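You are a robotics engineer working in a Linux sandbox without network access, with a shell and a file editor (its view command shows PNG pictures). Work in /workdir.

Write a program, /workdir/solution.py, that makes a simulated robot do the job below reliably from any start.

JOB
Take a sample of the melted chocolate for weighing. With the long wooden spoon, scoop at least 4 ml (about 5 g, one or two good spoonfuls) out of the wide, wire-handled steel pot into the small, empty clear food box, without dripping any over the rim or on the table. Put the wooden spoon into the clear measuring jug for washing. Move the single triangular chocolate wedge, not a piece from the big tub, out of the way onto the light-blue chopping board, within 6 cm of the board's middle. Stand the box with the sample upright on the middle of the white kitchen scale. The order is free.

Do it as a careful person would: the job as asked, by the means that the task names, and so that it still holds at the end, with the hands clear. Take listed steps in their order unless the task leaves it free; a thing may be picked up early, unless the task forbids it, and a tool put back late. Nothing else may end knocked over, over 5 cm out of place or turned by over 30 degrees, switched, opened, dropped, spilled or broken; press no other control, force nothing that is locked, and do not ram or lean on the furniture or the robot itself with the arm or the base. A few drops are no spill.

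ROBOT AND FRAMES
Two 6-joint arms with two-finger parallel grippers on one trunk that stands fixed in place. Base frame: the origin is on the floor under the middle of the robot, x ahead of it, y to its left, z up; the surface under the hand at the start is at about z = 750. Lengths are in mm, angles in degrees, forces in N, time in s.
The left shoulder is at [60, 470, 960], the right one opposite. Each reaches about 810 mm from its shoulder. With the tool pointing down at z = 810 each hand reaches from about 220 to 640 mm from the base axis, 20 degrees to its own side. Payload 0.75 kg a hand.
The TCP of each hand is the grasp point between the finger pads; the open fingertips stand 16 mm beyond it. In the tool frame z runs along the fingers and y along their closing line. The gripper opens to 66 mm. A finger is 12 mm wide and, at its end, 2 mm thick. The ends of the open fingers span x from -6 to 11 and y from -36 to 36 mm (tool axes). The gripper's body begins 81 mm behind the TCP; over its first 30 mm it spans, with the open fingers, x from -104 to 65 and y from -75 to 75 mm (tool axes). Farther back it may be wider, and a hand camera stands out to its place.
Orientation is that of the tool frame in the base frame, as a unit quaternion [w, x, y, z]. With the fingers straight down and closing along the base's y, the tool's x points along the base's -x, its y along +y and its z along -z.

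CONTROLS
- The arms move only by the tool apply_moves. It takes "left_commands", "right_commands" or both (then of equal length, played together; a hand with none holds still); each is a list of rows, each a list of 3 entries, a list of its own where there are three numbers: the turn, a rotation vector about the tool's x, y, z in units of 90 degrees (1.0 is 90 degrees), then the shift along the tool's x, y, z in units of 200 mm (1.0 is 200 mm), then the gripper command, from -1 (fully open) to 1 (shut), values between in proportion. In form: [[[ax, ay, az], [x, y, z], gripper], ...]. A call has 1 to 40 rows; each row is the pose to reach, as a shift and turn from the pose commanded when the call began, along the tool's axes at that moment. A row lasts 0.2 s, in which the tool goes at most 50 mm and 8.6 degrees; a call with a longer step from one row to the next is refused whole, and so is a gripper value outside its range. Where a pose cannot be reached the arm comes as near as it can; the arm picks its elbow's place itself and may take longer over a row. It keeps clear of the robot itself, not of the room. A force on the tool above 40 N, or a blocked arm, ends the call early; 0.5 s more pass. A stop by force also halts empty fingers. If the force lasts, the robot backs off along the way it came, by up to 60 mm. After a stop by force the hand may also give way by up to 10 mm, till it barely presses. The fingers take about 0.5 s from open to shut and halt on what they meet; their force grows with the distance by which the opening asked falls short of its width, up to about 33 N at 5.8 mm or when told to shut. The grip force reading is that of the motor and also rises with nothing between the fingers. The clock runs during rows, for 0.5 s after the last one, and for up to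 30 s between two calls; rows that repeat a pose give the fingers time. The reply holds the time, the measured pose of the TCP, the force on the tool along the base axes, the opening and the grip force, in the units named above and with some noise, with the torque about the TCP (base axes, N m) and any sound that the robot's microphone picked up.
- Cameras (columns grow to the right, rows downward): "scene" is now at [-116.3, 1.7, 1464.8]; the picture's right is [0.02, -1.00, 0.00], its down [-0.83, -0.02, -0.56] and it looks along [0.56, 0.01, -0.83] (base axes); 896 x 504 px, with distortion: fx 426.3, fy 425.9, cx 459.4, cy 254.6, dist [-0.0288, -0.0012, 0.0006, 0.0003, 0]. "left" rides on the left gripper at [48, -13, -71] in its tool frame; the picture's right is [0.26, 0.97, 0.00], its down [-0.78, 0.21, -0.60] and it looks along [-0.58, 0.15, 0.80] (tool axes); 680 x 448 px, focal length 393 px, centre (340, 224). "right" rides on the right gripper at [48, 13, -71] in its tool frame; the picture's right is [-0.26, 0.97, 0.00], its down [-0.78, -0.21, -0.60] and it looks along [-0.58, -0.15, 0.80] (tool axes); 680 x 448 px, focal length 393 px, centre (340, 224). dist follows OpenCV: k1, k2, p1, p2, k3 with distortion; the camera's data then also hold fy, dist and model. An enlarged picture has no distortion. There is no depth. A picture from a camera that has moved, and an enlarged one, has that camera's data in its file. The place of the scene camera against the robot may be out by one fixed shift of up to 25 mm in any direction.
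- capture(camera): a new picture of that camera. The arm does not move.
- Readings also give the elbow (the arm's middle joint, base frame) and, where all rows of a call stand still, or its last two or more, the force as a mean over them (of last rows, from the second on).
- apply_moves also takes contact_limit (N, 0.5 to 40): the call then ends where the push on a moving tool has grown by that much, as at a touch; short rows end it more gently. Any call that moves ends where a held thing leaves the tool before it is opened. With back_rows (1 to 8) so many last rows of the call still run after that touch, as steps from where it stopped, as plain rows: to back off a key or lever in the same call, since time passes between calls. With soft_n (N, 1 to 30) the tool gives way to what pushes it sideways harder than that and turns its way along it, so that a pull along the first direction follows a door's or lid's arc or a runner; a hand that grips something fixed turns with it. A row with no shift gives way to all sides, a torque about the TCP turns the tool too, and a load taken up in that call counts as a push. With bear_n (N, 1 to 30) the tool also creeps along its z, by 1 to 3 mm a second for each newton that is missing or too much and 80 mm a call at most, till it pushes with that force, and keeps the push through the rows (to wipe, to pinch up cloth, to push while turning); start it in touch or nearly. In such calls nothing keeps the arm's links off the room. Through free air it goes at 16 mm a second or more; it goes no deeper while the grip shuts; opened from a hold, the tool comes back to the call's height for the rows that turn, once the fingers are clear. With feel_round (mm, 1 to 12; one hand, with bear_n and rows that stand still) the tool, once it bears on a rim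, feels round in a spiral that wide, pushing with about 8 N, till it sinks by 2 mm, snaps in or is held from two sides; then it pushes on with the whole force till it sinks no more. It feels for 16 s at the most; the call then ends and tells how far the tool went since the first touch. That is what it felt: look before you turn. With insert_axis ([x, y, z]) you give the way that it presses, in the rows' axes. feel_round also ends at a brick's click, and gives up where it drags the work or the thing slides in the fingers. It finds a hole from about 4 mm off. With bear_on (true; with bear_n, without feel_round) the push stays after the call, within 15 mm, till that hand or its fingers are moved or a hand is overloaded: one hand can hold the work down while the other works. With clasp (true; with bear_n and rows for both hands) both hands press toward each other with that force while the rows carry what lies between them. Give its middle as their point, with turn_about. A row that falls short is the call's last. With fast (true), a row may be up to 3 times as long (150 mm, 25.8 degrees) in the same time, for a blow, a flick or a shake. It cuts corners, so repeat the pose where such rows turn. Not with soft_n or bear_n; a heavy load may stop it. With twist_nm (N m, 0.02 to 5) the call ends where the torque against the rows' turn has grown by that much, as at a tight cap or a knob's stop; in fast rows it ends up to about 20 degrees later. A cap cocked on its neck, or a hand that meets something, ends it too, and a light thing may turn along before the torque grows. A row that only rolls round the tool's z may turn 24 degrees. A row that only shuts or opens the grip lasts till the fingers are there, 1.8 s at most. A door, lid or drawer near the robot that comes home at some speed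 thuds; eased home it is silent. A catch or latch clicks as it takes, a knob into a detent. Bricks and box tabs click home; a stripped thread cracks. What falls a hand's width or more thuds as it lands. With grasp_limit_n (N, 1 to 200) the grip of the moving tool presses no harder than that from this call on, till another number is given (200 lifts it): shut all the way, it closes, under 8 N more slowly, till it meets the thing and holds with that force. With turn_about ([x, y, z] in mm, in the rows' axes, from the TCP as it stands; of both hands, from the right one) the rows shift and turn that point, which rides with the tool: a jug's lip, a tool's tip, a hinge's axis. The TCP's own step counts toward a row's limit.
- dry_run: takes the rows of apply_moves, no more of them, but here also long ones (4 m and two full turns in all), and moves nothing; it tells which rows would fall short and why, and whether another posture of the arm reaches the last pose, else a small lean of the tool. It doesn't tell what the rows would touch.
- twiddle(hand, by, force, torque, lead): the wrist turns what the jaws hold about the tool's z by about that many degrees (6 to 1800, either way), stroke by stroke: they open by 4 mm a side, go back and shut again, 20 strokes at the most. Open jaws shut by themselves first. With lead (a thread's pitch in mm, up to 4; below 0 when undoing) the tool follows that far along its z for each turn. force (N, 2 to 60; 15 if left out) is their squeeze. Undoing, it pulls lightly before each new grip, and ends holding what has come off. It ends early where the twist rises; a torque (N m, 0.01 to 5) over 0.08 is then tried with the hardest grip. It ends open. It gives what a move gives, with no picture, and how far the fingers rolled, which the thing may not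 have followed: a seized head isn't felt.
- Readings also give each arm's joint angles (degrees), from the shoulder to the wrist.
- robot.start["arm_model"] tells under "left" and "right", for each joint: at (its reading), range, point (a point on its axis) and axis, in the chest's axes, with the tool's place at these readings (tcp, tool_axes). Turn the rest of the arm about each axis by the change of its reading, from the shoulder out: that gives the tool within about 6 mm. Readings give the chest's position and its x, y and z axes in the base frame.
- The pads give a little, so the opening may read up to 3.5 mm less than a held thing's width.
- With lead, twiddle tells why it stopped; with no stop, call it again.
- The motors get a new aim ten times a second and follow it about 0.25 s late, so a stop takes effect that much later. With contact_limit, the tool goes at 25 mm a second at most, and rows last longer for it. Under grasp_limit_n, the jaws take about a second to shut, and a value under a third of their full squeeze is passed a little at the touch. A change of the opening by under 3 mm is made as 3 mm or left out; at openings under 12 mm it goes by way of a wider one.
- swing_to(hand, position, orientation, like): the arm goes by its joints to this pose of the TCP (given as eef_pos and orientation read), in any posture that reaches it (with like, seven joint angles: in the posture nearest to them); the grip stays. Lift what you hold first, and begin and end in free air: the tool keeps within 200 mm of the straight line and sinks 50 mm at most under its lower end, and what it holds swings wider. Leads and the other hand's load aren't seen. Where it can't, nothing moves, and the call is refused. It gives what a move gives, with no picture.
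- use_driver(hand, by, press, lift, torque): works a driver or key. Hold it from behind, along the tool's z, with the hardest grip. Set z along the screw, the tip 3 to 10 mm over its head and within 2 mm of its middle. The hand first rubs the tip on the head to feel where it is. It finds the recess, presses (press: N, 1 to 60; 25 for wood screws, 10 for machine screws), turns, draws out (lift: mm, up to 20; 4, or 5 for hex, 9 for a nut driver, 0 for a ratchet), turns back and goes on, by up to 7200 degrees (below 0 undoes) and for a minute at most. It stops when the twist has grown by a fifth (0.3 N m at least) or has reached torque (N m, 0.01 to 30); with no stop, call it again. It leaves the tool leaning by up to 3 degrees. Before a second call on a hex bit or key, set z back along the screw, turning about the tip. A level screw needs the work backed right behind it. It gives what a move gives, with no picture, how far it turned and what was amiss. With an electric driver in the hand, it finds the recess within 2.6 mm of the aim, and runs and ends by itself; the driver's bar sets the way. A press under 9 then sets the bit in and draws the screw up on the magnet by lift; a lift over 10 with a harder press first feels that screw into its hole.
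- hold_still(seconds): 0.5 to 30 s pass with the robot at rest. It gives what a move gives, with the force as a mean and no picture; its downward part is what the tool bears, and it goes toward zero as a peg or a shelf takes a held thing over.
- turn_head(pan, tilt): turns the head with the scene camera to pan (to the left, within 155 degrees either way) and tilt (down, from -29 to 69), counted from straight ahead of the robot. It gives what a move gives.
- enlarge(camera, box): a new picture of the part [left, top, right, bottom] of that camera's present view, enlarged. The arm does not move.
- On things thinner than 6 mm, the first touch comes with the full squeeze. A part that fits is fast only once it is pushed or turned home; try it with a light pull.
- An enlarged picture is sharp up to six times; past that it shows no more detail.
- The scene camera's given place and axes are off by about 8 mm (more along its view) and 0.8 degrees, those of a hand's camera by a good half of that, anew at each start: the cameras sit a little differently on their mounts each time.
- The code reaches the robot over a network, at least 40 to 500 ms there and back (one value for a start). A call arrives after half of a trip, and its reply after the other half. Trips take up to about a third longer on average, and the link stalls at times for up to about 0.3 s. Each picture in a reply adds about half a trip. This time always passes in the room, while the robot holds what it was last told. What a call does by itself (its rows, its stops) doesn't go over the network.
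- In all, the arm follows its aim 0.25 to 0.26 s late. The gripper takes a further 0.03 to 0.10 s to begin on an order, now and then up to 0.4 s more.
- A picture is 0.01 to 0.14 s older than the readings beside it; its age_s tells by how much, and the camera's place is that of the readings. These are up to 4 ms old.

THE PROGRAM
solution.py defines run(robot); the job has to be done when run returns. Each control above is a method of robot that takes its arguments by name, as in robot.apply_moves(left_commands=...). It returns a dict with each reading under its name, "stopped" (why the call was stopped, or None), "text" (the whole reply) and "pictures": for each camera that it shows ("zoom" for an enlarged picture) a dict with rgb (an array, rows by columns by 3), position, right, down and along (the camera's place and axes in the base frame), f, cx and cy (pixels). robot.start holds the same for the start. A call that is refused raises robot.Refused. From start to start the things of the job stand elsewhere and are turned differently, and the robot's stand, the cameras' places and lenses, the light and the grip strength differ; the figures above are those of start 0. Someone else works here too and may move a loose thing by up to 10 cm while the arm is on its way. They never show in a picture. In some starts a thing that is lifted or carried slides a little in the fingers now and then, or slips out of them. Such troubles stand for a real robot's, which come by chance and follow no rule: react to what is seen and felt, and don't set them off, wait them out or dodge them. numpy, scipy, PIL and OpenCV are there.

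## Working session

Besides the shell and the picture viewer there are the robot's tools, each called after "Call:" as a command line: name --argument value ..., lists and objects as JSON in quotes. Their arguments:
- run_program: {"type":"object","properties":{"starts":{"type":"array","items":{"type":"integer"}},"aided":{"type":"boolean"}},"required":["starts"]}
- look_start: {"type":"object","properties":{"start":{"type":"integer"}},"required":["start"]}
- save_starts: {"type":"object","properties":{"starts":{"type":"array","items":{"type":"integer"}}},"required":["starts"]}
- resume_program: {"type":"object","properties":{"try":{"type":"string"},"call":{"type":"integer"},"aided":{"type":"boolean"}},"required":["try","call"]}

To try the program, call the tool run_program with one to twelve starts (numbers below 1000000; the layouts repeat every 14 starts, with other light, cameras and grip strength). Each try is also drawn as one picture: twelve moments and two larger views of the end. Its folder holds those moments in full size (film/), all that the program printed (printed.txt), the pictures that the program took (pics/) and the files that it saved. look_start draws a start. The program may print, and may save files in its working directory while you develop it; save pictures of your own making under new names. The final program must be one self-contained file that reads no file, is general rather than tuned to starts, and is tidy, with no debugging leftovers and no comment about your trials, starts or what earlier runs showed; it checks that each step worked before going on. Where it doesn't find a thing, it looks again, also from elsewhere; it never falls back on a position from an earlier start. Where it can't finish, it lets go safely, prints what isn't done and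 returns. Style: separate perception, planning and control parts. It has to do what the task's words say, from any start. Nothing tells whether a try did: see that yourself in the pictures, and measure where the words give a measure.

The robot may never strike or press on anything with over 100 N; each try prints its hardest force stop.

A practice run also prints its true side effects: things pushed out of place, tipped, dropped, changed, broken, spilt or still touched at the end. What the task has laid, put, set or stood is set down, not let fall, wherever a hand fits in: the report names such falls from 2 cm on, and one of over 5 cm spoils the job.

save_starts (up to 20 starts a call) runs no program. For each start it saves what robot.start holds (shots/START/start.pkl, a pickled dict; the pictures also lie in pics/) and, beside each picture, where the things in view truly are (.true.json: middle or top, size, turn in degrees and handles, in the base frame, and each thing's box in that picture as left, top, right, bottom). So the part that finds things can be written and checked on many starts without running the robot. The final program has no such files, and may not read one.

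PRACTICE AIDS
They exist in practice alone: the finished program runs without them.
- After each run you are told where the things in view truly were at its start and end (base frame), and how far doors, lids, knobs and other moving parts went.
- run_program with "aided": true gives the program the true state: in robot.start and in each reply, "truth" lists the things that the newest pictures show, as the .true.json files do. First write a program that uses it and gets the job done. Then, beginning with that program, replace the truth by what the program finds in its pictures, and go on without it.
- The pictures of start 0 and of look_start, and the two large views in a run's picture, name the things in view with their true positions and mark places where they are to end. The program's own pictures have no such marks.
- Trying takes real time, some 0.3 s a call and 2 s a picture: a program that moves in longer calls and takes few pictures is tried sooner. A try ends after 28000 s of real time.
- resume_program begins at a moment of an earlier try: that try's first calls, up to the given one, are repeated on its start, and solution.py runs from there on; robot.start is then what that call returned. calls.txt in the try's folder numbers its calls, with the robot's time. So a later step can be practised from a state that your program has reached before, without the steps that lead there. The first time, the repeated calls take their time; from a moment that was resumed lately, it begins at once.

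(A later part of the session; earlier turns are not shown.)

```bash
cd /workdir; cat src/c_plan.py
```

```text
# ----------------------------------------------------------------------------------------------
# Planning: the arm's linkage, room around it, and the ways of the hand and the spoon
# ----------------------------------------------------------------------------------------------

UPPER_ARM, FOREARM, HAND = np.array([60.0, 0.0, 300.0]), 300.0, 199.7
FINGERTIPS, FULLY_OPEN = np.array([3.0, 0.0, 16.0]), 66.0
WRIST_TO_TOOL = np.array([[0.0, 0.0, 1.0], [0.0, 1.0, 0.0], [-1.0, 0.0, 0.0]])
JOINTS_LOW = np.array([-175.0, -104.0, 2.0, -175.0, 5.0, -175.0])
JOINTS_HIGH = np.array([175.0, 70.0, 178.0, 175.0, 126.0, 175.0])
STAND_AHEAD, STAND_TOP = 128.0, 835.0  # the robot's stand reaches that far ahead of the shoulders

FOREARM_BALLS = np.array([(x, 0, 0, 40) for x in range(0, 301, 50)] + [(x, 0, -35, 38) for x in (190, 230)], float)
HAND_BALLS = np.array(
    [(x, y, -96, 17) for x in (-21, 0, 21) for y in (-59, -30, 0, 30, 59)]
    + [(x, y, -96, 17) for x in (-55, -87) for y in (-12, 12)]
    + [(-80, 0, -128, 28), (48, 0, -88, 24), (0, 0, -135, 45), (0, 0, -190, 40)], float)
SPOON_BALLS = np.array(
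    [(x, 0, SPOON_AXIS, 7) for x in range(-143, 70, 14)]
    + [(x, y, 8, 8) for x in (88, 107, 126) for y in (-13, 13)] + [(141, 0, 8, 8)], float)
LOAD_BALLS = {SPOON: SPOON_BALLS,
              WEDGE: np.array([(x, y, 8, 8) for x, y in WEDGE_CORNERS], float),
              BOX: np.array([(x, y, 8, 8) for x in (-68, -23, 23, 68) for y in (-33, 33)], float)}


def stack(poses):
    return Pose(np.array([pose.at for pose in poses]), np.array([pose.axes for pose in poses]))


def through(poses, step, swing=4.0):
    """Poses along straight lines through the given ones, without the first."""
    out = []
    for first, last in zip(poses, poses[1:]):
        distance, angle = first.gap(last)
        count = int(np.ceil(max(distance / step, angle / swing, 1)))
        out += [first.toward(last, k / count) for k in range(1, count + 1)]
    return out


def carried(balls, pose):
    centres = pose.place(balls[:, :3])
    return np.concatenate([centres, np.broadcast_to(balls[:, 3:], centres.shape[:-1] + (1,))], -1)


class Linkage:
    """One arm with its elbow up and its wrist bent down. All methods take stacks.

    offsets is how far the joints truly stand from their readings, shift how far the shoulder from its place.
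    """

    def __init__(self, side, offsets=0.0, shift=0.0):
        self.sign = 1.0 if side == "right" else -1.0
        self.offsets = offsets
        self.shoulder = np.array([60.0, -470.0 * self.sign, 960.0]) + shift
        self.span = np.linalg.norm(UPPER_ARM) + FOREARM

    def bearing(self, point):
        return heading(point - self.shoulder)

    def links(self, joints):
        """The poses of the forearm and the tool."""
        swing, lift, bend, twist, tilt, roll = np.moveaxis(joints + self.offsets, -1, 0)
        elbow = self.shoulder + attitude(self.sign * swing, lift) @ UPPER_ARM
        forearm = attitude(self.sign * swing, lift + bend - 90, self.sign * twist)
        wrist = elbow + FOREARM * forearm[..., 0]
        axes = forearm @ turn(1, tilt) @ turn(0, self.sign * roll) @ WRIST_TO_TOOL
        return Pose(elbow, forearm), Pose(wrist + HAND * axes[..., 2], axes)

    def tool(self, joints):
        return self.links(joints)[1]

    def joints(self, tool):
        x, y, z = np.moveaxis(tool.at - HAND * tool.axes[..., 2] - self.shoulder, -1, 0)
        swing, out, upper = np.degrees(np.arctan2(y, x)), np.hypot(x, y), np.linalg.norm(UPPER_ARM)
        far = np.hypot(out, z)
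        rise = np.arctan2(z, out) + np.arccos(np.clip((upper ** 2 + far ** 2 - FOREARM ** 2) / (2 * upper * far), -1, 1))
        lift = np.degrees(np.arctan2(UPPER_ARM[2], UPPER_ARM[0]) - rise)
        dip = np.degrees(np.arctan2(upper * np.sin(rise) - z, out - upper * np.cos(rise)))
        hand = np.swapaxes(attitude(swing, dip), -1, -2) @ tool.axes @ WRIST_TO_TOOL.T
        twist = np.degrees(np.arctan2(hand[..., 1, 0], -hand[..., 2, 0]))
        tilt = np.degrees(np.arccos(np.clip(hand[..., 0, 0], -1, 1)))
        roll = np.degrees(np.arctan2(hand[..., 0, 1], hand[..., 0, 2]))
        joints = [self.sign * swing, lift, dip + 90 - lift, self.sign * twist, tilt, self.sign * roll]
        return np.stack(joints, -1) - self.offsets

    def leeway(self, tools):
        """The least margin along a path, to the joints' ends in degrees or to full stretch in half mm."""
        joints = self.joints(tools)
        if len(joints) > 1 and np.abs(np.diff(joints, axis=0)).max() > 100:
            return -50.0
        stretch = self.span - np.linalg.norm(tools.at - HAND * tools.axes[..., 2] - self.shoulder, axis=-1).max()
        return float(min((joints - JOINTS_LOW).min(), (JOINTS_HIGH - joints).min(), stretch / 2))

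    def balls(self, joints):
        """Balls (x, y, z, radius) that enclose the arm and the hand without its fingers."""
        forearm, tool = self.links(joints)
        upper = self.shoulder + np.linspace(0.4, 0.85, 4)[:, None] * (forearm.at - self.shoulder)[..., None, :]
        upper = np.concatenate([upper, np.full(upper.shape[:-1] + (1,), 40.0)], -1)
        return np.concatenate([upper, carried(FOREARM_BALLS, forearm), carried(HAND_BALLS, tool)], -2)


def finger_balls(width):
    return np.array([(0, side * (width / 2 + out), z, radius) for side in (-1, 1)
                     for out, z, radius in ((2, 9, 7), (5, -6, 10), (9, -24, 14), (14, -45, 18), (17, -68, 20))], float)


def clearance(linkage, balls, things):
    """The least gap between the balls and the things (a pose for each shape) or the robot's stand."""
    balls = balls.reshape(-1, 4)

    def gap(aside, above):
        outside = np.hypot(np.maximum(aside, 0), np.maximum(above, 0))
        return (outside + np.minimum(np.maximum(aside, above), 0) - balls[:, 3]).min()

    gaps = [gap(balls[:, 0] - linkage.shoulder[0] - STAND_AHEAD, balls[:, 2] - STAND_TOP)]
    for thing, pose in things.items():
        local = pose.inverse().place(balls[:, :3])
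        gaps += [gap(beside(solid, local), local[:, 2] - solid[4]) for solid in thing.solids]
    return float(min(gaps))


def without(things, *left_out):
    return {thing: pose for thing, pose in things.items() if thing not in left_out}


def strain(linkage, tools, things, width, load=None):
    """How near a path of the tool comes to the arm's limits and to things: 0 is at ease, inf won't do.

    load is the balls of what is held, in the tool's frame.
    """
    tools = stack(tools)
    leeway = linkage.leeway(tools)
    if leeway < 2:
        return np.inf
    body = linkage.balls(linkage.joints(tools))
    small = finger_balls(width) if load is None else np.vstack([finger_balls(width), load])
    room = min(clearance(linkage, body, things), clearance(linkage, carried(small, tools), things) + 8,
               (body[..., 2] - body[..., 3]).min() - TABLE)
    return np.inf if room < 2 else max(0.0, 20 - leeway) ** 2 / 13 + max(0.0, 26 - room) ** 2 / 10


def easiest(options, cost, what):
    """The option of least cost."""
    options = list(options)
    costs = [cost(option) for option in options]
    if not np.isfinite(min(costs, default=np.inf)):
        raise Trouble(f"no free way to {what}")
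    return options[int(np.argmin(costs))]


def joint_way(linkage, first, last):
    """Tool poses from one pose to another with all joints turning evenly."""
    ends = linkage.joints(stack([first, last]))
    tools = linkage.tool(np.linspace(ends[0], ends[1], 25))
    lengths = np.array([tools[k].gap(tools[k + 1]) for k in range(24)]).max(0) * 24
    return list(linkage.tool(np.linspace(ends[0], ends[1], 2 + int(max(lengths[0] / 28, lengths[1] / 5)))))[1:]


def free_way(linkage, first, last, things, width, load=None):
    """A way through free air: up as far as is needed, across, and down."""
    def way(height):
        over = [pose.moved(UP * max(0.0, height - pose.at[2])) for pose in (first, last)]
        return (through([first, over[0]], 20), joint_way(linkage, *over), through([over[1], last], 20))

    def cost(height):
        rising, across, sinking = way(height)
        if min(linkage.leeway(stack(rising)), linkage.leeway(stack(sinking))) < 0:
            return np.inf
        return strain(linkage, across, things, width, load) + (height - lowest) / 20

    lowest = min(first.at[2], last.at[2])
    return sum(way(easiest(lowest + np.arange(0, 200, 20.0), cost, "move the hand")), [])


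def pinch(point, yaw, lean=0.0, side_lean=0.0):
    """The tool with its fingertips at the point, closing across the yaw and leaning along it."""
    axes = attitude(yaw, 0.0, side_lean) @ turn(1, -lean) @ FINGERS_DOWN
    return Pose(np.asarray(point, float) - axes @ FINGERTIPS, axes)


def backed(tool, distance):
    """The tool drawn back along its fingers."""
    return tool.moved(-distance * tool.axes[:, 2])


@dataclass(frozen=True, eq=False)
class Grasp:
    """A way to hold a thing: the tool in the thing's frame, and how much less it is liked than the best."""
    tool: Pose
    opening: float
    widths: tuple
    grounded: bool
    dislike: float


def is_on_edge(wedge):
    return wedge.axes[2, 2] < 0.6


def wedge_posture(wedge):
    """How the wedge is to stand on a level place: flat, or on the side on which it stands now."""
    if not is_on_edge(wedge):
        return LEVEL
    sides = [Pose(np.zeros(3), turn(0, 90) @ turn(2, -heading(run))) for run in np.roll(WEDGE_CORNERS, -1, axis=0) - WEDGE_CORNERS]
    side = max(sides, key=lambda pose: pose.axes[2] @ wedge.axes[2])
    return side.moved([0, WEDGE_TOP / 2, -side.place(UNDERSIDES[WEDGE])[:, 2].min()])


def wedge_grasps(wedge):
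    """Grips on a corner and the side across from it; the fingers lean so that they cannot miss the corner.

    A wedge that stands on edge is taken by its faces.
    """
    if is_on_edge(wedge):
        posture = wedge_posture(wedge)
        return [Grasp(posture.inverse() @ pinch((0, 0, 9), yaw, lean), 56, (17, 30), False, abs(lean - 10) / 4)
                for yaw in (0, 180) for lean in (-20, -5, 10, 25)]
    grasps = []
    for k, dislike in ((2, 0), (1, 6), (0, 20)):
        corner, first, last = np.roll(WEDGE_CORNERS, -k, axis=0)
        along = unit(last - first)
        middle = (corner + first + along * ((corner - first) @ along)) / 2
        for way, lean, height in product((along, -along), (-28, -18, 18, 28), (6, 12)):
            tool = pinch((*(middle + way * (11 - height / 2) * np.tan(np.radians(lean))), height), heading(way), lean)
            grasps.append(Grasp(tool, FULLY_OPEN, (25, 60), False, dislike + abs(abs(lean) - 28) / 4 + (lean < 0) + 3 * (height - 6)))
    return grasps


def box_grasps():
    walls = [((0, side * 42), 0, 0) for side in (-1, 1)] + [((side * 78, 0), 90, 6) for side in (-1, 1)]
    return [Grasp(pinch((*spot, BOX_RIM - 30), yaw + flip, lean), 40, (1.1, 12), False, dislike + lean / 10)
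            for spot, yaw, dislike in walls for flip in (0, 180) for lean in (0, 12)]


def spoon_grasp(back, lean, side_lean, dislike, flip=0):
    """A grip on the spoon's handle, that far back from its tip."""
    point = (SPOON_TIP - back, SPOON_AXIS * np.tan(np.radians(side_lean)) * (-1 if flip else 1), 0)
    return Grasp(pinch(point, flip, lean, side_lean), 44, (7, 15), True, dislike + side_lean ** 2 / 40)


def scooping_grasps():
    """The less the fingers lean, the deeper the handle lies between them."""
    return [spoon_grasp(back, lean, side, abs(back - 188) / 6 + lean ** 2 / 50)
            for back in (176, 192, 208) for lean in (0, 8, 16) for side in range(-15, 11, 5)]


def shifting_grasps():
    return [spoon_grasp(back, lean, side, abs(back - 130) / 50 + abs(lean) / 10 + flip / 60, flip)
            for back in (100, 130, 240, 260, 280) for lean in (-15, 0, 15) for side in (-10, 0, 10) for flip in (0, 180)]


def grasp_strain(linkage, grasp, pose, things):
    tool = pose @ grasp.tool
    way = [backed(tool, distance) for distance in (90, 50, 25, 0)] + [tool.moved(UP * 45)]
    return grasp.dislike + strain(linkage, way, things, grasp.opening)


def fingers_sunk(grasp, pose, things):
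    """How deep the open fingers would go into what lies under and beside the thing that they take."""
    tips = [(x, side * (grasp.opening / 2 + out), z) for x in (-5, 10) for side in (-1, 1) for out, z in ((3, 16), (11, 0))]
    points = (pose @ grasp.tool).place(tips)
    return max(0.0, (floors_under(points, things) - points[:, 2]).max())


def first_look(linkage, tool, farthest, things):
    """The pose, as far back from a grip as is easy, from which the open hand first looks at it."""
    costs = {backed(tool, distance).moved(20 * tool.axes[:, 0]): -distance / 3 for distance in range(95, farthest + 1, 10)}
    return easiest(costs, lambda pose: costs[pose] + strain(linkage, [pose], things, FULLY_OPEN), "look at the grip")


def spoon_shift(linkage, spoon, things):
    """For a spoon that lies hemmed in: a grip to shift it by, and a place near by with room to take it."""
    def room(poses):
        return clearance(linkage, carried(SPOON_BALLS, stack(poses)), things)

    def place_cost(place):
        if room(through([spoon, place], 15.0, 6.0)) < min(4.0, room([spoon])):
            return np.inf
        return grasp_strain(linkage, usual, place, things) + spoon.gap(place)[0] / 15 + spoon.gap(place)[1] / 8

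    def cost(option):
        grasp, place = option
        way = [pose.moved(UP * 10) @ grasp.tool for pose in through([spoon, place], 25.0, 8.0)]
        return places[place] + grasps[grasp] + strain(linkage, way, things, 12.0) + grasp_strain(linkage, grasp, place, things)

    def best(options, rate, count):
        return dict(sorted(((option, rate(option)) for option in options), key=lambda rated: rated[1])[:count])

    usual = spoon_grasp(192, 8, 0, 0)
    places = best([spoon @ standing(ahead, aside, yaw, 0.0) for ahead in range(-120, 31, 30)
                   for aside in range(-90, 91, 15) for yaw in range(-24, 25, 12)], place_cost, 50)
    grasps = best(shifting_grasps(), lambda grasp: grasp_strain(linkage, grasp, spoon, things), 8)
    return easiest([(grasp, place) for grasp in grasps for place in places], cost, "free the spoon")


def spoon_by(spot, point, yaw, pitch=0.0, roll=0.0):
    """The spoon with the spot of its axis (x in its frame) at the point."""
    axes = attitude(yaw, pitch, roll)
    return Pose(np.asarray(point, float) - axes @ [spot, 0.0, SPOON_AXIS], axes)


def tip_way(vessel, yaw, stations, roll=0.0):
    """Spoon poses at a vessel from stations: the tip's lead over the middle, its height, the pitch."""
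    return [spoon_by(SPOON_TIP, vessel.at + attitude(yaw) @ [lead, 0, height], yaw, pitch, rolled)
            for (lead, height, pitch), rolled in zip(stations, np.broadcast_to(roll, len(stations)))]


FULL_PITCH, EMPTY_PITCH = 1.0, 8.0  # the bowl stays the lowest part, so nothing runs down the handle
ABOVE_POT = (36, 120, EMPTY_PITCH)
SCOOP = ((37, 12, 31), (42, 22, 26), (44, 35, 19), (42, 47, 12), (42, 60, 6), (42, 74, 2))
SCOOP_ROLL = 2.0  # makes up for the wrist's play
OVER_POT = (42, 92, FULL_PITCH)
POUR = ((FULL_PITCH, 0), (8, 28), (15, 55), (22, 80))
INTO_JUG = ((40, JUG_RIM + 34, EMPTY_PITCH), (25, JUG_RIM + 28, 30), (5, JUG_RIM + 20, 66),
            (10, JUG_RIM - 55, 66), (24, 12, 66))


def into_pot(ease):
    """The stations of a dip. For a wrist near its limit, the spoon stays flatter by up to ease."""
    return ((33, 92, 20 - ease / 2), (30, 72, 36 - ease), (30 + ease / 5, 42, 36 - ease / 2),
            (31 + ease / 4, 10, 36 - ease / 5))


def spoon_strain(linkage, in_hand, poses, things, vessel):
    """The strain of a way of the spoon at a vessel, which the spoon but not the hand may come close to."""
    tools = [pose @ in_hand.inverse() for pose in poses]
    return (strain(linkage, tools, things, 12.0)
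            + strain(linkage, tools, without(things, vessel), 12.0, carried(SPOON_BALLS, in_hand)))


def scoop_options(linkage, in_hand, things):
    """The cost of scooping at each of some yaws and easings."""
    pot = things[POT]
    bearing = linkage.bearing(pot.at)
    return {(bearing + turned, ease): abs(turned + 10) / 10 + 1.2 * ease + spoon_strain(
        linkage, in_hand, tip_way(pot, bearing + turned, (ABOVE_POT, *into_pot(ease), *SCOOP, OVER_POT)), things, POT)
        for turned in range(-50, 51, 10) for ease in (0, 10, 20)}


def best_scooping_grasp(linkage, spoon, things, most):
    """The grip that is easiest to take and to scoop with, or None if each costs more than that."""
    costs = {grasp: grasp_strain(linkage, grasp, spoon, things) for grasp in scooping_grasps()}
    best, least = None, most
    for grasp in sorted(costs, key=costs.get):
        if costs[grasp] < min(least, most * 2 / 3):
            cost = costs[grasp] + min(scoop_options(linkage, grasp.tool.inverse(), things).values())
            if cost < least:
                best, least = grasp, cost
    return best


def jug_way(linkage, in_hand, start, things):
    """The easiest spoon poses from the start up, across and into the jug; rolled, the hand is farther from the rim."""
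    def way(yaw, roll):
        into = tip_way(things[JUG], yaw, INTO_JUG, (0, roll / 2, roll, roll, roll))
        high = start.moved(UP * (into[0].at[2] - start.at[2]))
        return [high] + level_way([high, into[0]], 40.0) + into

    def cost(option):
        yaw, roll = option
        poses = way(yaw, roll)
        return (spoon_strain(linkage, in_hand, poses, things, JUG) + abs(wrap(yaw - start.yaw)) / 100 + abs(roll) / 2
                + strain(linkage, [backed(poses[-1] @ in_hand.inverse(), 60)], things, 36.0) / 2)

    return way(*easiest([(yaw, roll) for yaw in range(-180, 180, 10) for roll in range(-60, 61, 30)], cost, "the jug"))


def pour_way(vessel, yaw, side):
    """Spoon poses from level over the box or the pot to tipped to one side."""
    over = vessel.at + attitude(yaw) @ [0, 11 * side, BOX_RIM + 36]
    return [spoon_by(SPOON_BOWL + 12, over, yaw, pitch, side * roll) for pitch, roll in POUR]


def level_way(poses, step):
    """Spoon poses that bring its bowl straight from each of the poses to the next, without the first."""
    bowl = Pose(np.array([SPOON_BOWL, 0, SPOON_AXIS]), np.eye(3))
    return [pose @ bowl.inverse() for pose in through([pose @ bowl for pose in poses], step, 3.0)]


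def level_transit(linkage, in_hand, first, last, things):
    """Spoon poses that lead across to the last one, as high up as is needed, turning about its bowl or its middle."""
    def way(rise, about_middle):
        height = max(pose.point(SPOON_BOWL, 0, 0)[2] for pose in (first, last)) + rise
        start, end = (pose.moved(UP * max(0.0, height - pose.point(SPOON_BOWL, 0, 0)[2])) for pose in (first, last))
        swing = wrap(end.yaw - linkage.bearing(end.at)) - wrap(start.yaw - linkage.bearing(end.at))
        return [start, *(Pose(start.at + part * (end.at - start.at), turn(2, part * swing) @ start.axes)
                         for part in (0.25, 0.5, 0.75) if about_middle), end]

    def cost(option):
        rise, about_middle = option
        return spoon_strain(linkage, in_hand, level_way(way(*option), 25.0), things, None) + rise / 4 + 12 * about_middle

    return way(*easiest([(rise, about_middle) for rise in range(0, 140, 20) for about_middle in (False, True)],
                        cost, "carry the spoon")) + [last]


def camera_aimed(side, place, target, roll):
    """The tool pose that puts a hand's camera at the place, looking at the target."""
    sign = 1 if side == "right" else -1
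    mount = np.array([[-0.26 * sign, 0.97, 0], [-0.78, -0.21 * sign, -0.6], [-0.58, -0.15 * sign, 0.8]]).T
    mount = Pose(np.array([48.0, 13.0 * sign, -71.0]), Rotation.from_matrix(mount).as_matrix())
    along = unit(target - place)
    right = unit(np.cross(along, UP))
    return Pose(place, np.stack([right, np.cross(along, right), along], 1) @ turn(2, roll)) @ mount.inverse()


def outlook(linkage, side, place, target, things):
    """The easiest tool pose from which a hand's camera looks at the target."""
    return easiest([camera_aimed(side, place, target, roll) for roll in range(-180, 180, 15)],
                   lambda tool: strain(linkage, [tool], things, FULLY_OPEN) + tool.axes[2, 2], "look from there")
```

```bash
cd /workdir; cat src/d_control.py
```

```text
# ----------------------------------------------------------------------------------------------
# Control: the arms and the cameras
# ----------------------------------------------------------------------------------------------

# How far the soft joints rest from their aim after turning up and after turning down.
JOINT_LAG = np.array([[-0.25, -0.05, -0.28, -0.37, -0.35, -0.22], [0.25, 1.75, 0.85, 0.28, 0.28, 0.27]])


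class Belief:
    """Where a hand and what it holds truly are in the scene camera's frame.

    A Kalman filter over the joints' offsets, the shift of the arm, and the shift and turn of the held thing in the hand.
    """

    UNKNOWN = np.array([1.2, 0.8, 0.8, 2.5, 2.5, 3.0, 12, 12, 3, 0, 0, 0, 0, 0, 0])
    DRIFT = np.array([0.1, 0.1, 0.15, 0.5, 0.5, 0.5, 1, 1, 0.7, 0.5, 0.1, 0.3, 1.4, 0.6, 0.2])
    NEW_HOLD = np.array([0, 0, 0, 0.5, 0.5, 0.5, 4, 4, 2, 6, 1, 3, 10, 5, 1.5])
    SLIP = np.array([0, 0, 0, 0, 0, 0, 0, 0, 0, 10, 0.5, 4, 6, 12, 1.5])

    def __init__(self, side):
        self.side = side
        self.state = np.zeros(15)
        self.cover = np.diag(self.UNKNOWN ** 2)
        self.first_hold = LEVEL

    def linkage(self, state=None):
        state = self.state if state is None else state
        return Linkage(self.side, state[:6], state[6:9])

    def in_hand(self, state=None):
        state = self.state if state is None else state
        return swivel(10.0 * UP, state[9:]) @ self.first_hold

    def loosen(self, spread):
        self.cover = self.cover + np.diag(spread ** 2)

    def learn_from(self, other):
        """Starts from the other arm's shift, as most of that is the scene camera's error."""
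        self.state[6:8] = other.state[6:8]

    def take_hold(self, in_hand):
        self.first_hold = in_hand
        self.state[9:] = self.cover[9:] = self.cover[:, 9:] = 0
        self.loosen(self.NEW_HOLD)

    def observe(self, joints, miss, noise):
        """Takes in an observation; miss(tool, in_hand) tells by how much a belief misses it."""
        def missed(state):
            return np.atleast_1d(miss(self.linkage(state).tool(joints), self.in_hand(state)))

        self.loosen(self.DRIFT)
        state = self.state
        for k in range(4):
            base = missed(state)
            slope = np.stack([missed(state + step) - base for step in 0.01 * np.eye(15)], 1) / 0.01
            doubt = np.linalg.inv(slope @ self.cover @ slope.T + np.diag(np.square(noise)))
            if k == 0 and base @ doubt @ base > 14 + 1.5 * len(base):
                self.loosen(self.SLIP)
                continue
            gain = self.cover @ slope.T @ doubt
            state = self.state - gain @ (base - slope @ (state - self.state))
        self.state, self.cover = state, self.cover - gain @ slope @ self.cover


class Arm:
    """Moves one hand to poses in the scene camera's frame, making up for the joints' lag."""

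    def __init__(self, robot, side):
        self.robot, self.side = robot, side
        self.nominal, self.belief = Linkage(side), Belief(side)
        self.read(robot.start)
        self.aim = self.reading
        self.aim_known = True
        self.lag = JOINT_LAG.copy()
        self.opening = FULLY_OPEN
        self.held = None
        self.grasp = None

    def read(self, reply):
        w, x, y, z = reply[self.side + "_orientation"]
        self.reading = Pose(np.array(reply[self.side + "_eef_pos"], float), Rotation.from_quat([x, y, z, w]).as_matrix())
        self.joints = self.nominal.joints(self.reading)
        self.width = float(reply[self.side + "_gripper_width"])

    @property
    def linkage(self):
        return self.belief.linkage()

    @property
    def tool(self):
        return self.linkage.tool(self.joints)

    @property
    def in_hand(self):
        return self.belief.in_hand()

    @property
    def load(self):
        """The balls of the held thing in the tool's frame."""
        return carried(LOAD_BALLS[self.held], self.in_hand) if self.held else None

    def observe(self, miss, noise):
        self.belief.observe(self.joints, miss, noise)

    def balls(self):
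        """The balls of the arm and the hand where they are now."""
        return np.vstack([self.linkage.balls(self.joints), carried(finger_balls(self.width), self.tool)])

    def send(self, aims, **options):
        grip = 1 - 2 * self.opening / FULLY_OPEN
        steps = [self.aim.inverse() @ aim for aim in aims]
        rows = [[(to_rotvec(step.axes) / 90).tolist(), (step.at / 200).tolist(), float(grip)] for step in steps]
        reply = self.robot.apply_moves(**{self.side + "_commands": rows}, **options)
        self.read(reply)
        self.aim = aims[-1]
        self.aim_known = self.aim_known and "out of reach" not in reply["text"]
        if reply["stopped"]:
            self.forget_aim()
            raise Trouble(f"the {self.side} arm was stopped: {reply['stopped']}")

    def forget_aim(self):
        self.aim = self.nominal.tool(self.joints - self.lag.mean(0))
        self.aim_known = False

    def follow(self, tools):
        """Goes through the tool poses, a row for each."""
        wanted = self.linkage.joints(stack(tools))
        for first in range(0, len(wanted), 30):
            self.follow_joints(wanted[first:first + 30])
        distance, angle = self.tool.gap(tools[-1])
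        if distance > 30 or angle > 8:
            self.forget_aim()
            raise Trouble(f"the {self.side} arm did not get to its place")

    def follow_joints(self, wanted):
        lag = self.joints - self.nominal.joints(self.aim)
        before, way, aims = self.joints, np.zeros(6), [self.aim]
        for joints in wanted:
            step = joints - before
            lag = lag + np.clip(np.abs(step) / 0.15, 0, 1) * (np.where(step > 0, *self.lag) - lag)
            way = np.where(np.abs(step) > 0.15, np.sign(step), way)
            before = joints
            aims += through([aims[-1], self.nominal.tool(joints - lag)], 48.0, 8.3)
        for first in range(1, len(aims), 40):
            self.send(aims[first:first + 40])
        missed = np.clip(self.joints - before, -1.5, 1.5)
        self.lag += missed * (0.3 * (way != 0) + 0.3 * np.array([way > 0, way < 0]))

    def reach(self, tool, step=20.0, within=2.5):
        """Goes straight to the pose and corrects what is left."""
        for _ in range(3):
            self.follow(through([self.tool, tool], step))
            if self.tool.gap(tool)[0] < within:
                break

    def lower(self, depth):
        """Goes down once, without pressing on if something is in the way."""
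        self.send(through([self.aim, self.aim.moved(-UP * depth)], 4.0))

    def renew_aim(self):
        """Gives the arm a known aim again; only in free air."""
        if not self.aim_known:
            x, y, z, w = Rotation.from_matrix(self.aim.axes).as_quat()
            self.read(self.robot.swing_to(hand=self.side, position=self.aim.at.tolist(), orientation=[w, x, y, z],
                                          like=np.insert(self.joints, 2, 0.0).tolist()))
            self.aim_known = True

    def travel(self, tool, things):
        self.follow(free_way(self.linkage, self.tool, tool, things, self.width, self.load))
        self.renew_aim()

    def wait(self, seconds):
        self.send([self.aim] * min(40, max(1, int(seconds / 0.2))))

    def set_opening(self, opening):
        if abs(opening - self.opening) > 1 or opening == 0:
            self.opening = opening
            self.wait(0.8)

    def touch_down(self, farthest):
        """Creeps along the fingers until they, or what they hold, bear lightly on something."""
        start = self.reading
        for _ in range(2 + int(farthest / 5)):
            before = self.reading
            self.send([self.aim] * 6, bear_n=3)
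            self.forget_aim()
            if (self.reading.at - before.at) @ before.axes[:, 2] < 1.5:
                return
            if start.gap(self.reading)[0] > farthest:
                break
        raise Trouble(f"the {self.side} hand found nothing to bear on")

    def ease_off(self):
        """Takes the weight off the fingertips without lifting them."""
        self.send([self.aim.moved(UP * 6.0)])
        self.forget_aim()

    def holds(self):
        return self.held is not None and self.grasp.widths[0] <= self.width <= self.grasp.widths[1]

    def check_hold(self):
        if not self.holds():
            raise Trouble(f"the {self.held.name} is not in the {self.side} hand")


def corners(centre, reach, height):
    """The corners of a block that stands on the table."""
    return np.array([(centre[0] + x * reach[0], centre[1] + y * reach[1], TABLE + z)
                     for x in (-1, 1) for y in (-1, 1) for z in (0, height)])


class Eyes:
    """Takes the pictures, and puts their cameras into the scene camera's frame."""

    def __init__(self, robot, arms):
        self.robot, self.arms = robot, arms
        self.fix = LEVEL
        self.mounts = {arm: (LEVEL, 0.6) for arm in arms}
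        self.whole = self.side = self.side_tool = None

    def face_table(self):
        self.robot.turn_head(pan=0.0, tilt=55.0)
        self.whole = View(self.robot.capture(camera="scene")["pictures"]["scene"], self.fix)

    def level_camera(self, parts):
        """Takes the error out of the scene camera's height, by how large the scale looks."""
        for centre, reach in parts:
            sighting = search(self.area(centre, np.add(reach, 30)), SCALE, centre, reach, {}, slack=12.0)
            if sighting.score >= SCALE.least_score:
                lift = UP * (TABLE - sighting.pose.at[2])
                self.fix = self.fix.moved(lift)
                self.whole.camera = self.whole.camera.moved(lift)
                return

    def enlarged(self, camera, whole, points):
        """An enlarged picture that shows all the points, given a whole view of that camera."""
        pixels = whole.project(np.asarray(points, float))
        limit = np.array(whole.rgb.shape[1::-1]) - 1
        low = np.clip(pixels.min(0), 0, limit - 60)
        high = np.clip(pixels.max(0), low + 60, limit)
        return self.robot.enlarge(camera=camera, box=[int(value) for value in (*low, *high)])["pictures"]["zoom"]

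    def close_up(self, points, margin=4.0):
        view = View(self.enlarged("scene", self.whole, points), self.fix)
        for arm in self.arms:
            view.hide(arm.balls(), margin)
        return view

    def area(self, centre, reach, height=90.0):
        return self.close_up(corners(centre, reach, height))

    def hand_view(self, arm, picture, tool):
        view = View(picture, self.mounts[arm][0] @ arm.reading.inverse())
        view.hide_fingers(arm.width)
        view.camera = tool @ view.camera
        return view

    def from_hand(self, arm):
        """A picture of a hand's camera. Until its place on the mount is sure, the fingers in it are used to find that."""
        picture = self.robot.capture(camera=arm.side)["pictures"][arm.side]
        if self.mounts[arm][1] < 0.9:
            self.mounts[arm] = max(self.mounts[arm], mount_error(View(picture, arm.reading.inverse()), arm.width),
                                   key=lambda mount: mount[1])
        return self.hand_view(arm, picture, arm.tool)

    def from_hand_among(self, arm, things, spread=(14, 14, 6), blur=14.0):
        """A picture of a hand's camera, whose place is corrected by the things in it, and that correction."""
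        view = self.from_hand(arm)
        error = camera_error(view, arm.tool.at, all_edges(things), (*spread, 3, 3, 3), blur)[0] if things else LEVEL
        view.camera = error @ view.camera
        return view, error

    def set_up_side(self, things, nearest):
        """Finds out where the left hand's camera looks from, by the things and most exactly by one of them."""
        arm = self.arms[0]
        self.side, error = self.from_hand_among(arm, things)
        self.side_tool = error @ arm.tool
        pieces = placed(nearest.edges, things[nearest])
        view = self.from_side(pieces.reshape(-1, 3))
        error, score = camera_error(view, things[nearest].at, pieces, (2, 2, 2, 0.2, 0.2, 0.2), 14.0)
        self.side_tool = error @ self.side_tool
        if score < 0.7 * nearest.least_score:
            raise Trouble(f"the {nearest.name} is not to be seen from the side")

    def from_side(self, points):
        view = self.hand_view(self.arms[0], self.enlarged("left", self.side, points), self.side_tool)
        view.hide(self.arms[1].balls(), 0.0)
        return view
```

```bash
cd /workdir; cat src/e_job.py
```

```text
# ----------------------------------------------------------------------------------------------
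# The job
# ----------------------------------------------------------------------------------------------

TABLE_PARTS = (((450, 200), (260, 220)), ((430, -200), (260, 240)))
SIDE_POST = np.array([215.0, 275.0, 965.0])
VESSELS = (POT, BOX, JUG)
PAN_MIDDLE = 18.0
SMALL_SLIDES = ((3, 3, 3, 3, 1.5, 1), (7, 5, 5, 5, 5, 2), (12, 6, 6, 6, 16, 3))
LARGE_SLIDES = ((25, 12, 12, 8, 35, 5), (12, 8, 8, 25, 12, 4))
# Chocolate is measured by the area that it covers, in square mm; it lies about 4 mm deep.
ENOUGH_PUDDLE = 1150.0
LEAST_SPOONFUL = (1780, 1780, 1780, 1700, 1600, 1500, 1300)  # after the first dip, the second, and so on


class Scene:
    """Keeps track of where the things stand."""

    def __init__(self, robot):
        self.left, self.right = self.arms = Arm(robot, "left"), Arm(robot, "right")
        self.eyes = Eyes(robot, self.arms)
        self.things = {}
        self.last_seen = {}
        self.missed_at = {}
        self.missing = set()
        self.fallen = set()
        self.side_post = None

    def note(self, thing, pose):
        self.things[thing] = pose
        self.last_seen[thing] = pose.at
        self.missing.discard(thing)

    def park(self, arm):
        """Takes a hand out of the scene camera's sight."""
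        place = Pose(arm.linkage.shoulder + [240, -10 * arm.linkage.sign, 120], FINGERS_DOWN)
        if arm.tool.gap(place)[0] > 40:
            arm.travel(place, self.things)

    def is_watching(self):
        return self.side_post is not None and max(self.left.reading.gap(self.side_post)) < 1.0

    def watch_from_side(self):
        """Posts the left hand where its camera sees the pot and the box from the side."""
        if not self.is_watching():
            arm, target = self.left, (self.place(POT).at + self.place(BOX).at) / 2 + 105 * UP
            arm.set_opening(FULLY_OPEN)
            arm.travel(outlook(arm.linkage, arm.side, SIDE_POST, target, self.things), self.things)
            self.check_still([POT, BOX])
            self.eyes.set_up_side(without(self.things, WEDGE), POT)
            self.side_post = arm.reading

    def table_views(self):
        return [(self.eyes.area(centre, np.add(reach, 30)), centre, reach) for centre, reach in TABLE_PARTS]

    def spot(self, thing, views):
        """Notes the thing's place if one of the views (each with the middle and reach to search) shows it."""
        best = best_sighting(search(view, thing, centre, reach, self.things) for view, centre, reach in views)
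        if best.score >= thing.least_score:
            self.note(thing, best.pose)
        return best.score >= thing.least_score

    def survey(self):
        """Looks over the whole table."""
        for arm in self.arms:
            if not self.things:
                self.eyes.from_hand(arm)
            if not arm.held and not (arm is self.left and self.is_watching()):
                self.park(arm)
        if not self.things:
            self.eyes.face_table()
            self.eyes.level_camera(TABLE_PARTS)
        views = self.table_views()
        for thing in (SCALE, BOARD, BOX, POT, JUG, SPOON, WEDGE):
            if thing not in (self.left.held, self.right.held, *self.fallen):
                self.spot(thing, views)

    def look_down(self, arm, thing, centre, height):
        """The view of a hand's camera from that high up, in search of a thing."""
        target, others = np.array([centre[0], centre[1], TABLE]), without(self.things, thing)
        place = target + height * np.array([-0.15, -0.3 * arm.linkage.sign, 1])
        arm.set_opening(FULLY_OPEN)
        arm.travel(outlook(arm.linkage, arm.side, place, target, others), others)
        view, _ = self.eyes.from_hand_among(arm, others)
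        self.park(arm)
        return view

    def outlooks(self, thing):
        """Views in which to look for a thing: near its last place, over the table, and from above with each hand."""
        if thing in self.last_seen:
            centre = self.last_seen[thing]
            yield [(self.eyes.area(centre, [STRAY + 0.7 * thing.radius] * 2), centre, (STRAY, STRAY))]
        for arm in self.arms:
            if not arm.held:
                self.park(arm)
        yield self.table_views()
        for arm, (centre, reach) in zip(self.arms, TABLE_PARTS):
            if not arm.held:
                yield [(self.look_down(arm, thing, centre, 380), centre, reach)]

    def spot_fallen(self, thing):
        """Looks for a thing where it fell. The wedge can tumble, so it is looked at from two sides."""
        centre = self.last_seen[thing]
        views = [self.eyes.area(centre, [STRAY + 0.7 * thing.radius] * 2)]
        if thing is WEDGE and not self.left.held:
            views.append(self.look_down(self.left, thing, centre, 220))
        sighting = search_fallen(views, thing, centre, without(self.things, thing))
        found = sighting.pose.leans and sighting.score >= 0.75 * thing.least_score
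        if found:
            self.note(thing, sighting.pose)
        return found

    def find(self, thing):
        if thing in self.fallen and self.spot_fallen(thing):
            return self.things[thing]
        if not any(self.spot(thing, views) for views in self.outlooks(thing)):
            raise Trouble(f"the {thing.name} is not to be seen")
        return self.things[thing]

    def place(self, thing):
        return self.things[thing] if thing in self.things and thing not in self.missing else self.find(thing)

    def check_still(self, things, view=None, within=5.0):
        """Makes sure that none of the things has been moved, as far as they show.

        A thing that was missed once and then found where it had been is hard to see, and is judged less strictly.
        """
        things = [thing for thing in things if thing in self.things]
        view = view or self.eyes.close_up(
            np.vstack([corners(self.things[thing].at, [90 + 0.6 * thing.radius] * 2, 80) for thing in things]), 18.0)
        for arm in self.arms:
            if arm.held:
                view.hide(carried(arm.load, arm.tool), 8.0)
        for thing in things:
            old = self.things[thing]
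            elusive = thing in self.missed_at and max(self.missed_at[thing].gap(old)) < 5
            new = track(view, thing, self.things, 25.0 if elusive else within)
            if new is not old and (new is not None or within < 10 and not elusive):
                self.missed_at[thing] = old
                if new is None:
                    self.missing.add(thing)
                else:
                    self.note(thing, new)
                raise Trouble(f"the {thing.name} has been moved")

    def align(self, arm, thing, grasp, spread, blur):
        """Finds the hand's true place against the thing, with the hand's camera, and returns its view."""
        view, error = self.eyes.from_hand_among(arm, self.things, spread, blur)
        pose = self.things[thing]
        edges = outline_from(thing, pose, view) if pose.leans else thing.edges
        rest, score = camera_error(view, pose.at, placed(edges, pose), (2, 2, 1, 0.2, 0.2, 1), 8.0)
        view.camera, error = rest @ view.camera, rest @ error
        self.check_still([thing], view, 12.0)
        if score < 0.55 * thing.least_score:
            raise Trouble(f"the {thing.name} is not under the hand")
        spot = Pose((pose @ grasp.tool).at, pose.axes)
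        from_tool = (error @ arm.tool).inverse() @ spot
        arm.observe(lambda tool, _: spot.miss(tool @ from_tool), (1.2, 1.2, 3, 1.2, 1.2, 1.2))
        return view


class Handler:
    """Takes things up and sets them down with one arm."""

    def __init__(self, scene, arm):
        self.scene, self.arm, self.things = scene, arm, scene.things
        self.taken_from = None

    def approach(self, thing, grasp):
        """Brings the open hand just short of its grip, in stages, looking at each."""
        arm, scene, tool = self.arm, self.scene, self.things[thing] @ grasp.tool
        near = [other for other, pose in self.things.items()
                if other is thing or other in VESSELS and np.linalg.norm(pose.at - tool.at) < 280]

        def look(spread):
            scene.check_still(near)
            view = scene.align(arm, thing, grasp, spread, 14.0)
            if thing is SPOON:
                scene.check_still([JUG], view, 20.0)

        arm.set_opening(FULLY_OPEN)
        arm.travel(first_look(arm.linkage, tool, 165 if thing is SPOON else 95, self.things), self.things)
        look((14, 14, 4))
        if thing is SPOON:
            arm.set_opening(grasp.opening)
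            arm.reach(backed(tool, 85), 12.0, 8.0)
            look((6, 6, 3))
        arm.reach(backed(tool, 55), 10.0, 5.0)
        scene.align(arm, thing, grasp, (5, 5, 3), 10.0)
        arm.set_opening(grasp.opening)
        arm.reach(backed(tool, 32), 8.0, 2.5)
        scene.align(arm, thing, grasp, (2.5, 2.5, 2), 8.0)

    def take(self, thing, grasp):
        self.approach(thing, grasp)
        arm, tool = self.arm, self.things[thing] @ grasp.tool
        if grasp.grounded and not self.things[thing].leans:
            arm.reach(backed(tool, 7 + abs(tool.axes[2, 1]) * grasp.opening / 2), 6.0, 5.0)
            for opening in (24, 16):
                arm.set_opening(opening)
                arm.touch_down(25)
                arm.ease_off()
            arm.observe(lambda hand, _: hand.at[2] - tool.at[2] - 1.0, [1.0])
        else:
            arm.reach(backed(tool, -5 * grasp.grounded), 6.0, 4.0)
        arm.set_opening(0)
        arm.held, arm.grasp = thing, grasp
        arm.belief.take_hold(grasp.tool.moved(UP * (arm.tool.at[2] - tool.at[2])).inverse())
        self.taken_from = self.things.pop(thing)
        arm.check_hold()

    def set_down(self, target):
        arm, tool = self.arm, target @ self.arm.in_hand.inverse()
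        arm.reach(tool.moved(UP * 12), 8.0, 3.0)
        arm.check_hold()
        arm.lower(arm.tool.at[2] - tool.at[2] + 1)
        self.scene.note(arm.held, target)
        if not target.leans:
            self.scene.fallen.discard(arm.held)
        arm.held = None
        arm.set_opening(arm.grasp.opening)
        arm.reach(backed(arm.tool, 70), 12.0, 10.0)

    def put(self, target, support=None):
        """Carries the held thing, just high enough, to its place on the support."""
        arm, height = self.arm, max(self.taken_from.at[2], target.at[2]) + (32 if self.taken_from.leans else 22)
        arm.reach(arm.tool.moved(UP * max(0.0, height - (arm.tool @ arm.in_hand).at[2])), 8.0, 8.0)
        arm.check_hold()
        over = target.moved(UP * (height - target.at[2]))
        arm.travel(over @ arm.in_hand.inverse(), without(self.things, support, SCALE))
        arm.check_hold()
        if support:
            self.scene.check_still([support])
        self.set_down(target)

    def get_clear(self):
        """After a trouble: notes a lost thing, and draws the hand or the spoon back from what is near."""
        arm = self.arm
        if arm.held:
            arm.wait(0.6)
        if arm.held and not arm.holds():
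            self.scene.last_seen[arm.held] = (arm.tool @ arm.in_hand).at
            self.scene.fallen.add(arm.held)
            arm.held = None
        if arm.held is SPOON:
            tip = (arm.tool @ arm.in_hand).point(SPOON_TIP, 0, 0)
            in_jug = JUG in self.things and np.linalg.norm((tip - self.things[JUG].at)[:2]) < 90
            rise = TABLE + (JUG_RIM if in_jug else BOX_RIM) + 40 - tip[2]
            if rise > 0:
                arm.reach(arm.tool.moved(UP * rise), 10.0, 15.0)
        elif not arm.held and arm.tool.at[2] < 880:
            arm.set_opening(max(arm.opening, arm.grasp.opening if arm.grasp else 0))
            arm.reach(backed(arm.tool, 70), 10.0, 15.0)

    def put_back(self):
        if self.arm.held:
            self.put(self.taken_from)

    def let_go(self):
        """Sets the held thing down where it is."""
        if self.arm.held:
            pose = self.arm.tool @ self.arm.in_hand
            self.set_down(standing(*pose.at[:2], pose.yaw, floor_under(pose.at, self.things)))


class Porter(Handler):
    """The left arm's work: the wedge and the box."""

    def wedge_is_placed(self):
        if self.arm.held:
            return False
        self.scene.park(self.arm)
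        board, wedge = self.scene.find(BOARD), self.scene.find(WEDGE)
        return np.linalg.norm((wedge.point(0, 0, WEDGE_TOP / 2) - board.at)[:2]) < 42

    def move_wedge(self):
        arm, board = self.arm, self.scene.place(BOARD).at
        start = self.taken_from if arm.held else self.things[WEDGE]
        others = without(self.things, WEDGE, SCALE, BOARD)
        spot = board + 12 * unit((arm.linkage.shoulder - board) * [1, 1, 0])
        places = [standing(*spot[:2], yaw, TABLE + BOARD_TOP) @ wedge_posture(start) for yaw in range(0, 360, 15)]

        def place_cost(place, tool):
            return (strain(arm.linkage, [place @ tool, backed(place @ tool, 70)], others, FULLY_OPEN)
                    + place.gap(start)[1] / 45)

        if not arm.held:
            self.take(WEDGE, easiest(wedge_grasps(start), lambda grasp: grasp_strain(arm.linkage, grasp, start, others)
                                     + 8 * fingers_sunk(grasp, start, self.things)
                                     + min(place_cost(place, grasp.tool) for place in places), "take the wedge"))
        self.put(easiest(places, lambda place: place_cost(place, arm.in_hand.inverse()), "the board"), BOARD)

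    def box_is_placed(self):
        if self.arm.held:
            return False
        self.scene.park(self.arm)
        scale, box = self.scene.find(SCALE), self.scene.find(BOX)
        return np.linalg.norm(box.at - scale.point(PAN_MIDDLE, 0, SCALE_TOP)) < 16

    def weigh_box(self):
        arm, scale = self.arm, self.scene.place(SCALE)
        start = self.taken_from if arm.held else self.things[BOX]
        place = scale @ standing(PAN_MIDDLE, 0, 180 * round(wrap(start.yaw - scale.yaw) / 180), SCALE_TOP)
        others = without(self.things, BOX, SCALE)
        if not arm.held:
            self.take(BOX, easiest(box_grasps(), lambda grasp: sum(
                grasp_strain(arm.linkage, grasp, pose, others) for pose in (start, place)), "take the box"))
        self.put(place, SCALE)


class Sampler(Handler):
    """The right arm's work: the spoon."""

    def __init__(self, scene, arm):
        super().__init__(scene, arm)
        self.dipped = False
        self.dips = 0
        self.wood = 1.0
        self.puddle = 0.0
        self.lean_bearing = None

    def spoon(self):
        return self.arm.tool @ self.arm.in_hand

    def guide(self, poses, step):
        """Leads the held spoon through the poses."""
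        self.arm.follow([pose @ self.arm.in_hand.inverse() for pose in level_way([self.spoon(), *poses], step)])
        self.arm.check_hold()

    def transit(self, last):
        return level_transit(self.arm.linkage, self.arm.in_hand, self.spoon(), last, self.things)

    def look_at_spoon(self, *vessels):
        """Finds the held spoon from above and from the side, checks the vessels' places, and returns the view from above."""
        arm, eyes, spoon = self.arm, self.scene.eyes, self.spoon()
        ends = spoon.place([[SPOON_TIP, 0, 0], [-SPOON_TIP, 0, 0]])
        around = [corners(self.things[vessel].at, [vessel.solids[0][1] / 2 + 25] * 2, 60) for vessel in vessels]
        for margin, spreads, least_score in ((45, SMALL_SLIDES, 0.88), (130, SMALL_SLIDES + LARGE_SLIDES, 0.72)):
            points = np.vstack([ends + side * margin for side in np.vstack([np.eye(3), -np.eye(3)])])
            above = eyes.close_up(np.vstack([points, *around]))
            views = [view for view in (above, eyes.from_side(points)) if view.shows(placed(SPOON.edges, spoon)).mean() > 0.2]
            sightings = held_spoon(views, spoon, arm.tool, spreads) if views else []
            if sightings and np.mean([sighting.score for sighting in sightings]) > least_score:
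                break
        else:
            raise Trouble("the spoon is not to be seen in the hand")
        gauges = sum((spoon_gauges(view, sighting.pose) for view, sighting in zip(views, sightings)), [])
        arm.observe(lambda tool, in_hand: [gauge(tool @ in_hand) for gauge, _ in gauges], [noise for _, noise in gauges])
        above.hide(arm.balls(), 12.0)
        self.scene.check_still(vessels, above)
        return above

    def take_spoon(self):
        arm = self.arm
        self.dipped, self.lean_bearing = False, None
        for most in (45, 75, 150):
            self.scene.park(arm)
            spoon, others = self.scene.find(SPOON), without(self.things, SPOON)
            grasp = best_scooping_grasp(arm.linkage, spoon, others, most)
            if grasp:
                break
            grasp, place = spoon_shift(arm.linkage, spoon, others)
            self.take(SPOON, grasp)
            arm.reach(arm.tool.moved(UP * 10), 4.0, 8.0)
            self.set_down(place)
        else:
            raise Trouble("no free way to take the spoon")
        self.take(SPOON, grasp)
        arm.reach(arm.tool.moved(UP * 165), 12.0, 8.0)
        arm.renew_aim()
        arm.check_hold()

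    def go_over_pot(self):
        """Brings the spoon level over the pot and returns the yaw and the stations for dipping it."""
        costs = scoop_options(self.arm.linkage, self.arm.in_hand, self.things)
        yaw, ease = easiest(costs, costs.get, "the pot")
        self.guide(self.transit(tip_way(self.things[POT], yaw, [ABOVE_POT])[0])[:-1], 18.0)
        return yaw, into_pot(ease)

    def scoop(self):
        pot, (yaw, dip) = self.things[POT], self.go_over_pot()
        above = self.look_at_spoon(POT, JUG)
        self.wood = max(self.wood, np.percentile(bowl_ruddiness(above, self.spoon()), 70))
        self.guide(tip_way(pot, yaw, dip[:2]), 12.0)
        self.look_at_spoon(POT)
        self.guide(tip_way(pot, yaw, dip[1:]), 7.0)
        if self.spoon().point(SPOON_TIP, 0, SPOON_AXIS)[2] > TABLE + dip[-1][1] + 2.5:
            self.guide(tip_way(pot, yaw, dip[-1:]), 7.0)
        self.guide(tip_way(pot, yaw, SCOOP, SCOOP_ROLL), 5.0)
        self.dipped, self.dips = True, self.dips + 1
        self.look_at_spoon(POT)
        self.guide(tip_way(pot, yaw, SCOOP[-1:]), 5.0)
        self.arm.wait(4.0)
        self.guide(tip_way(pot, yaw, [OVER_POT]), 6.0)

    def is_full(self):
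        """Whether the spoonful will do; the more dips it has taken, the less is asked."""
        if not self.dipped:
            return False
        area = spoonful_area(self.look_at_spoon(POT, BOX), self.spoon(), self.wood)
        return self.dips > len(LEAST_SPOONFUL) or area >= LEAST_SPOONFUL[self.dips - 1]

    def pour(self, vessel):
        arm, place = self.arm, self.scene.place(vessel)
        bearing = arm.linkage.bearing(place.at)
        yaw, side = easiest([(bearing + turned, side) for turned in range(-40, 41, 10) for side in (-1, 1)],
                            lambda way: spoon_strain(arm.linkage, arm.in_hand, pour_way(place, *way), self.things, vessel)
                            + abs(way[0] - bearing) / 10, f"the {vessel.name}")
        way = pour_way(place, yaw, side)
        self.guide(self.transit(way[0].moved(UP * 12)), 12.0)
        self.look_at_spoon(vessel)
        self.dipped = False
        self.guide(way, 8.0)
        arm.wait(5.0)
        self.guide(way[-2::-1], 8.0)
        self.look_at_spoon(BOX, POT)

    def has_sample(self):
        return self.puddle >= ENOUGH_PUDDLE

    def add_spoonful(self):
        for vessel in (POT, BOX):
            self.scene.place(vessel)
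        self.scene.watch_from_side()
        if not self.arm.held:
            self.take_spoon()
            self.scene.watch_from_side()
        while not self.is_full():
            self.scoop()
        self.pour(BOX)
        self.go_over_pot()
        box = self.things[BOX]
        self.puddle = puddle_area(self.scene.eyes.area(box.at, (100, 100), BOX_RIM), box)

    def spoon_is_in_jug(self):
        if self.arm.held or self.lean_bearing is None:
            return False
        self.scene.park(self.arm)
        jug = self.things[JUG]
        view = self.scene.eyes.close_up(np.vstack([corners(jug.at, (70, 70), 0), corners(jug.at, (140, 140), 270)[1::2]]))
        return leaning_spoon_score(view, jug, self.lean_bearing) > 0.75

    def spoon_to_jug(self):
        arm = self.arm
        if not arm.held:
            self.take_spoon()
        if self.dipped:
            self.scene.watch_from_side()
            self.pour(POT)
        if JUG in self.scene.missing:
            self.scene.park(arm)
        self.scene.place(JUG)
        self.scene.watch_from_side()
        self.scene.check_still([JUG])
        poses = jug_way(arm.linkage, arm.in_hand, self.spoon(), self.things)
        self.guide(poses[:-4], 18.0)
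        self.look_at_spoon(JUG)
        self.guide(poses[-4:-2], 12.0)
        self.look_at_spoon(JUG)
        self.lean_bearing = poses[-1].yaw + 180
        self.guide(poses[-3:], 9.0)
        arm.held = None
        arm.set_opening(36)
        arm.reach(backed(arm.tool, 60), 10.0, 10.0)
        arm.reach(arm.tool.moved(UP * 60), 15.0, 10.0)


class Job:
    """Runs the steps, each until it is seen to be done."""

    def __init__(self, robot):
        self.troubles = (Trouble, robot.Refused)
        self.scene = Scene(robot)
        self.porter, self.sampler = Porter(self.scene, self.scene.left), Sampler(self.scene, self.scene.right)

    def attempt(self, action):
        """The action's result, or False after a trouble, from which it recovers."""
        try:
            return action()
        except self.troubles as trouble:
            print(f"Trouble: {trouble}")
            self.recover()
            return False

    def recover(self):
        for action in (self.porter.get_clear, self.sampler.get_clear, self.scene.survey):
            try:
                action()
            except self.troubles as trouble:
                print(f"Trouble: {trouble}")

    def achieve(self, is_done, act, tries):
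        def step(last):
            if is_done():
                return True
            if not last:
                act()
            return False

        return any(self.attempt(lambda: step(count == tries)) for count in range(tries + 1))

    def free_hand(self, handler):
        for action in (handler.put_back, handler.let_go, lambda: self.scene.park(handler.arm)):
            self.attempt(action)

    def run(self):
        """Returns what is not done."""
        porter, sampler = self.porter, self.sampler
        self.attempt(self.scene.survey)
        for thing in (SCALE, BOARD, *VESSELS):
            self.attempt(lambda: self.scene.place(thing))
        self.achieve(porter.wedge_is_placed, porter.move_wedge, 5)
        self.free_hand(porter)
        sampler.arm.belief.learn_from(porter.arm.belief)
        done = {"4 ml of chocolate in the box": self.achieve(sampler.has_sample, sampler.add_spoonful, 10),
                "the spoon in the jug": self.achieve(sampler.spoon_is_in_jug, sampler.spoon_to_jug, 7)}
        self.free_hand(sampler)
        for goal, is_done, act in (("the wedge on the board", porter.wedge_is_placed, porter.move_wedge),
                                   ("the box on the scale", porter.box_is_placed, porter.weigh_box)):
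            done[goal] = self.achieve(is_done, act, 5)
            self.free_hand(porter)
        return [goal for goal in done if not done[goal]]


def run(robot):
    undone = Job(robot).run()
    print("Not done: " + ", ".join(undone) if undone else "The job is done.")
```

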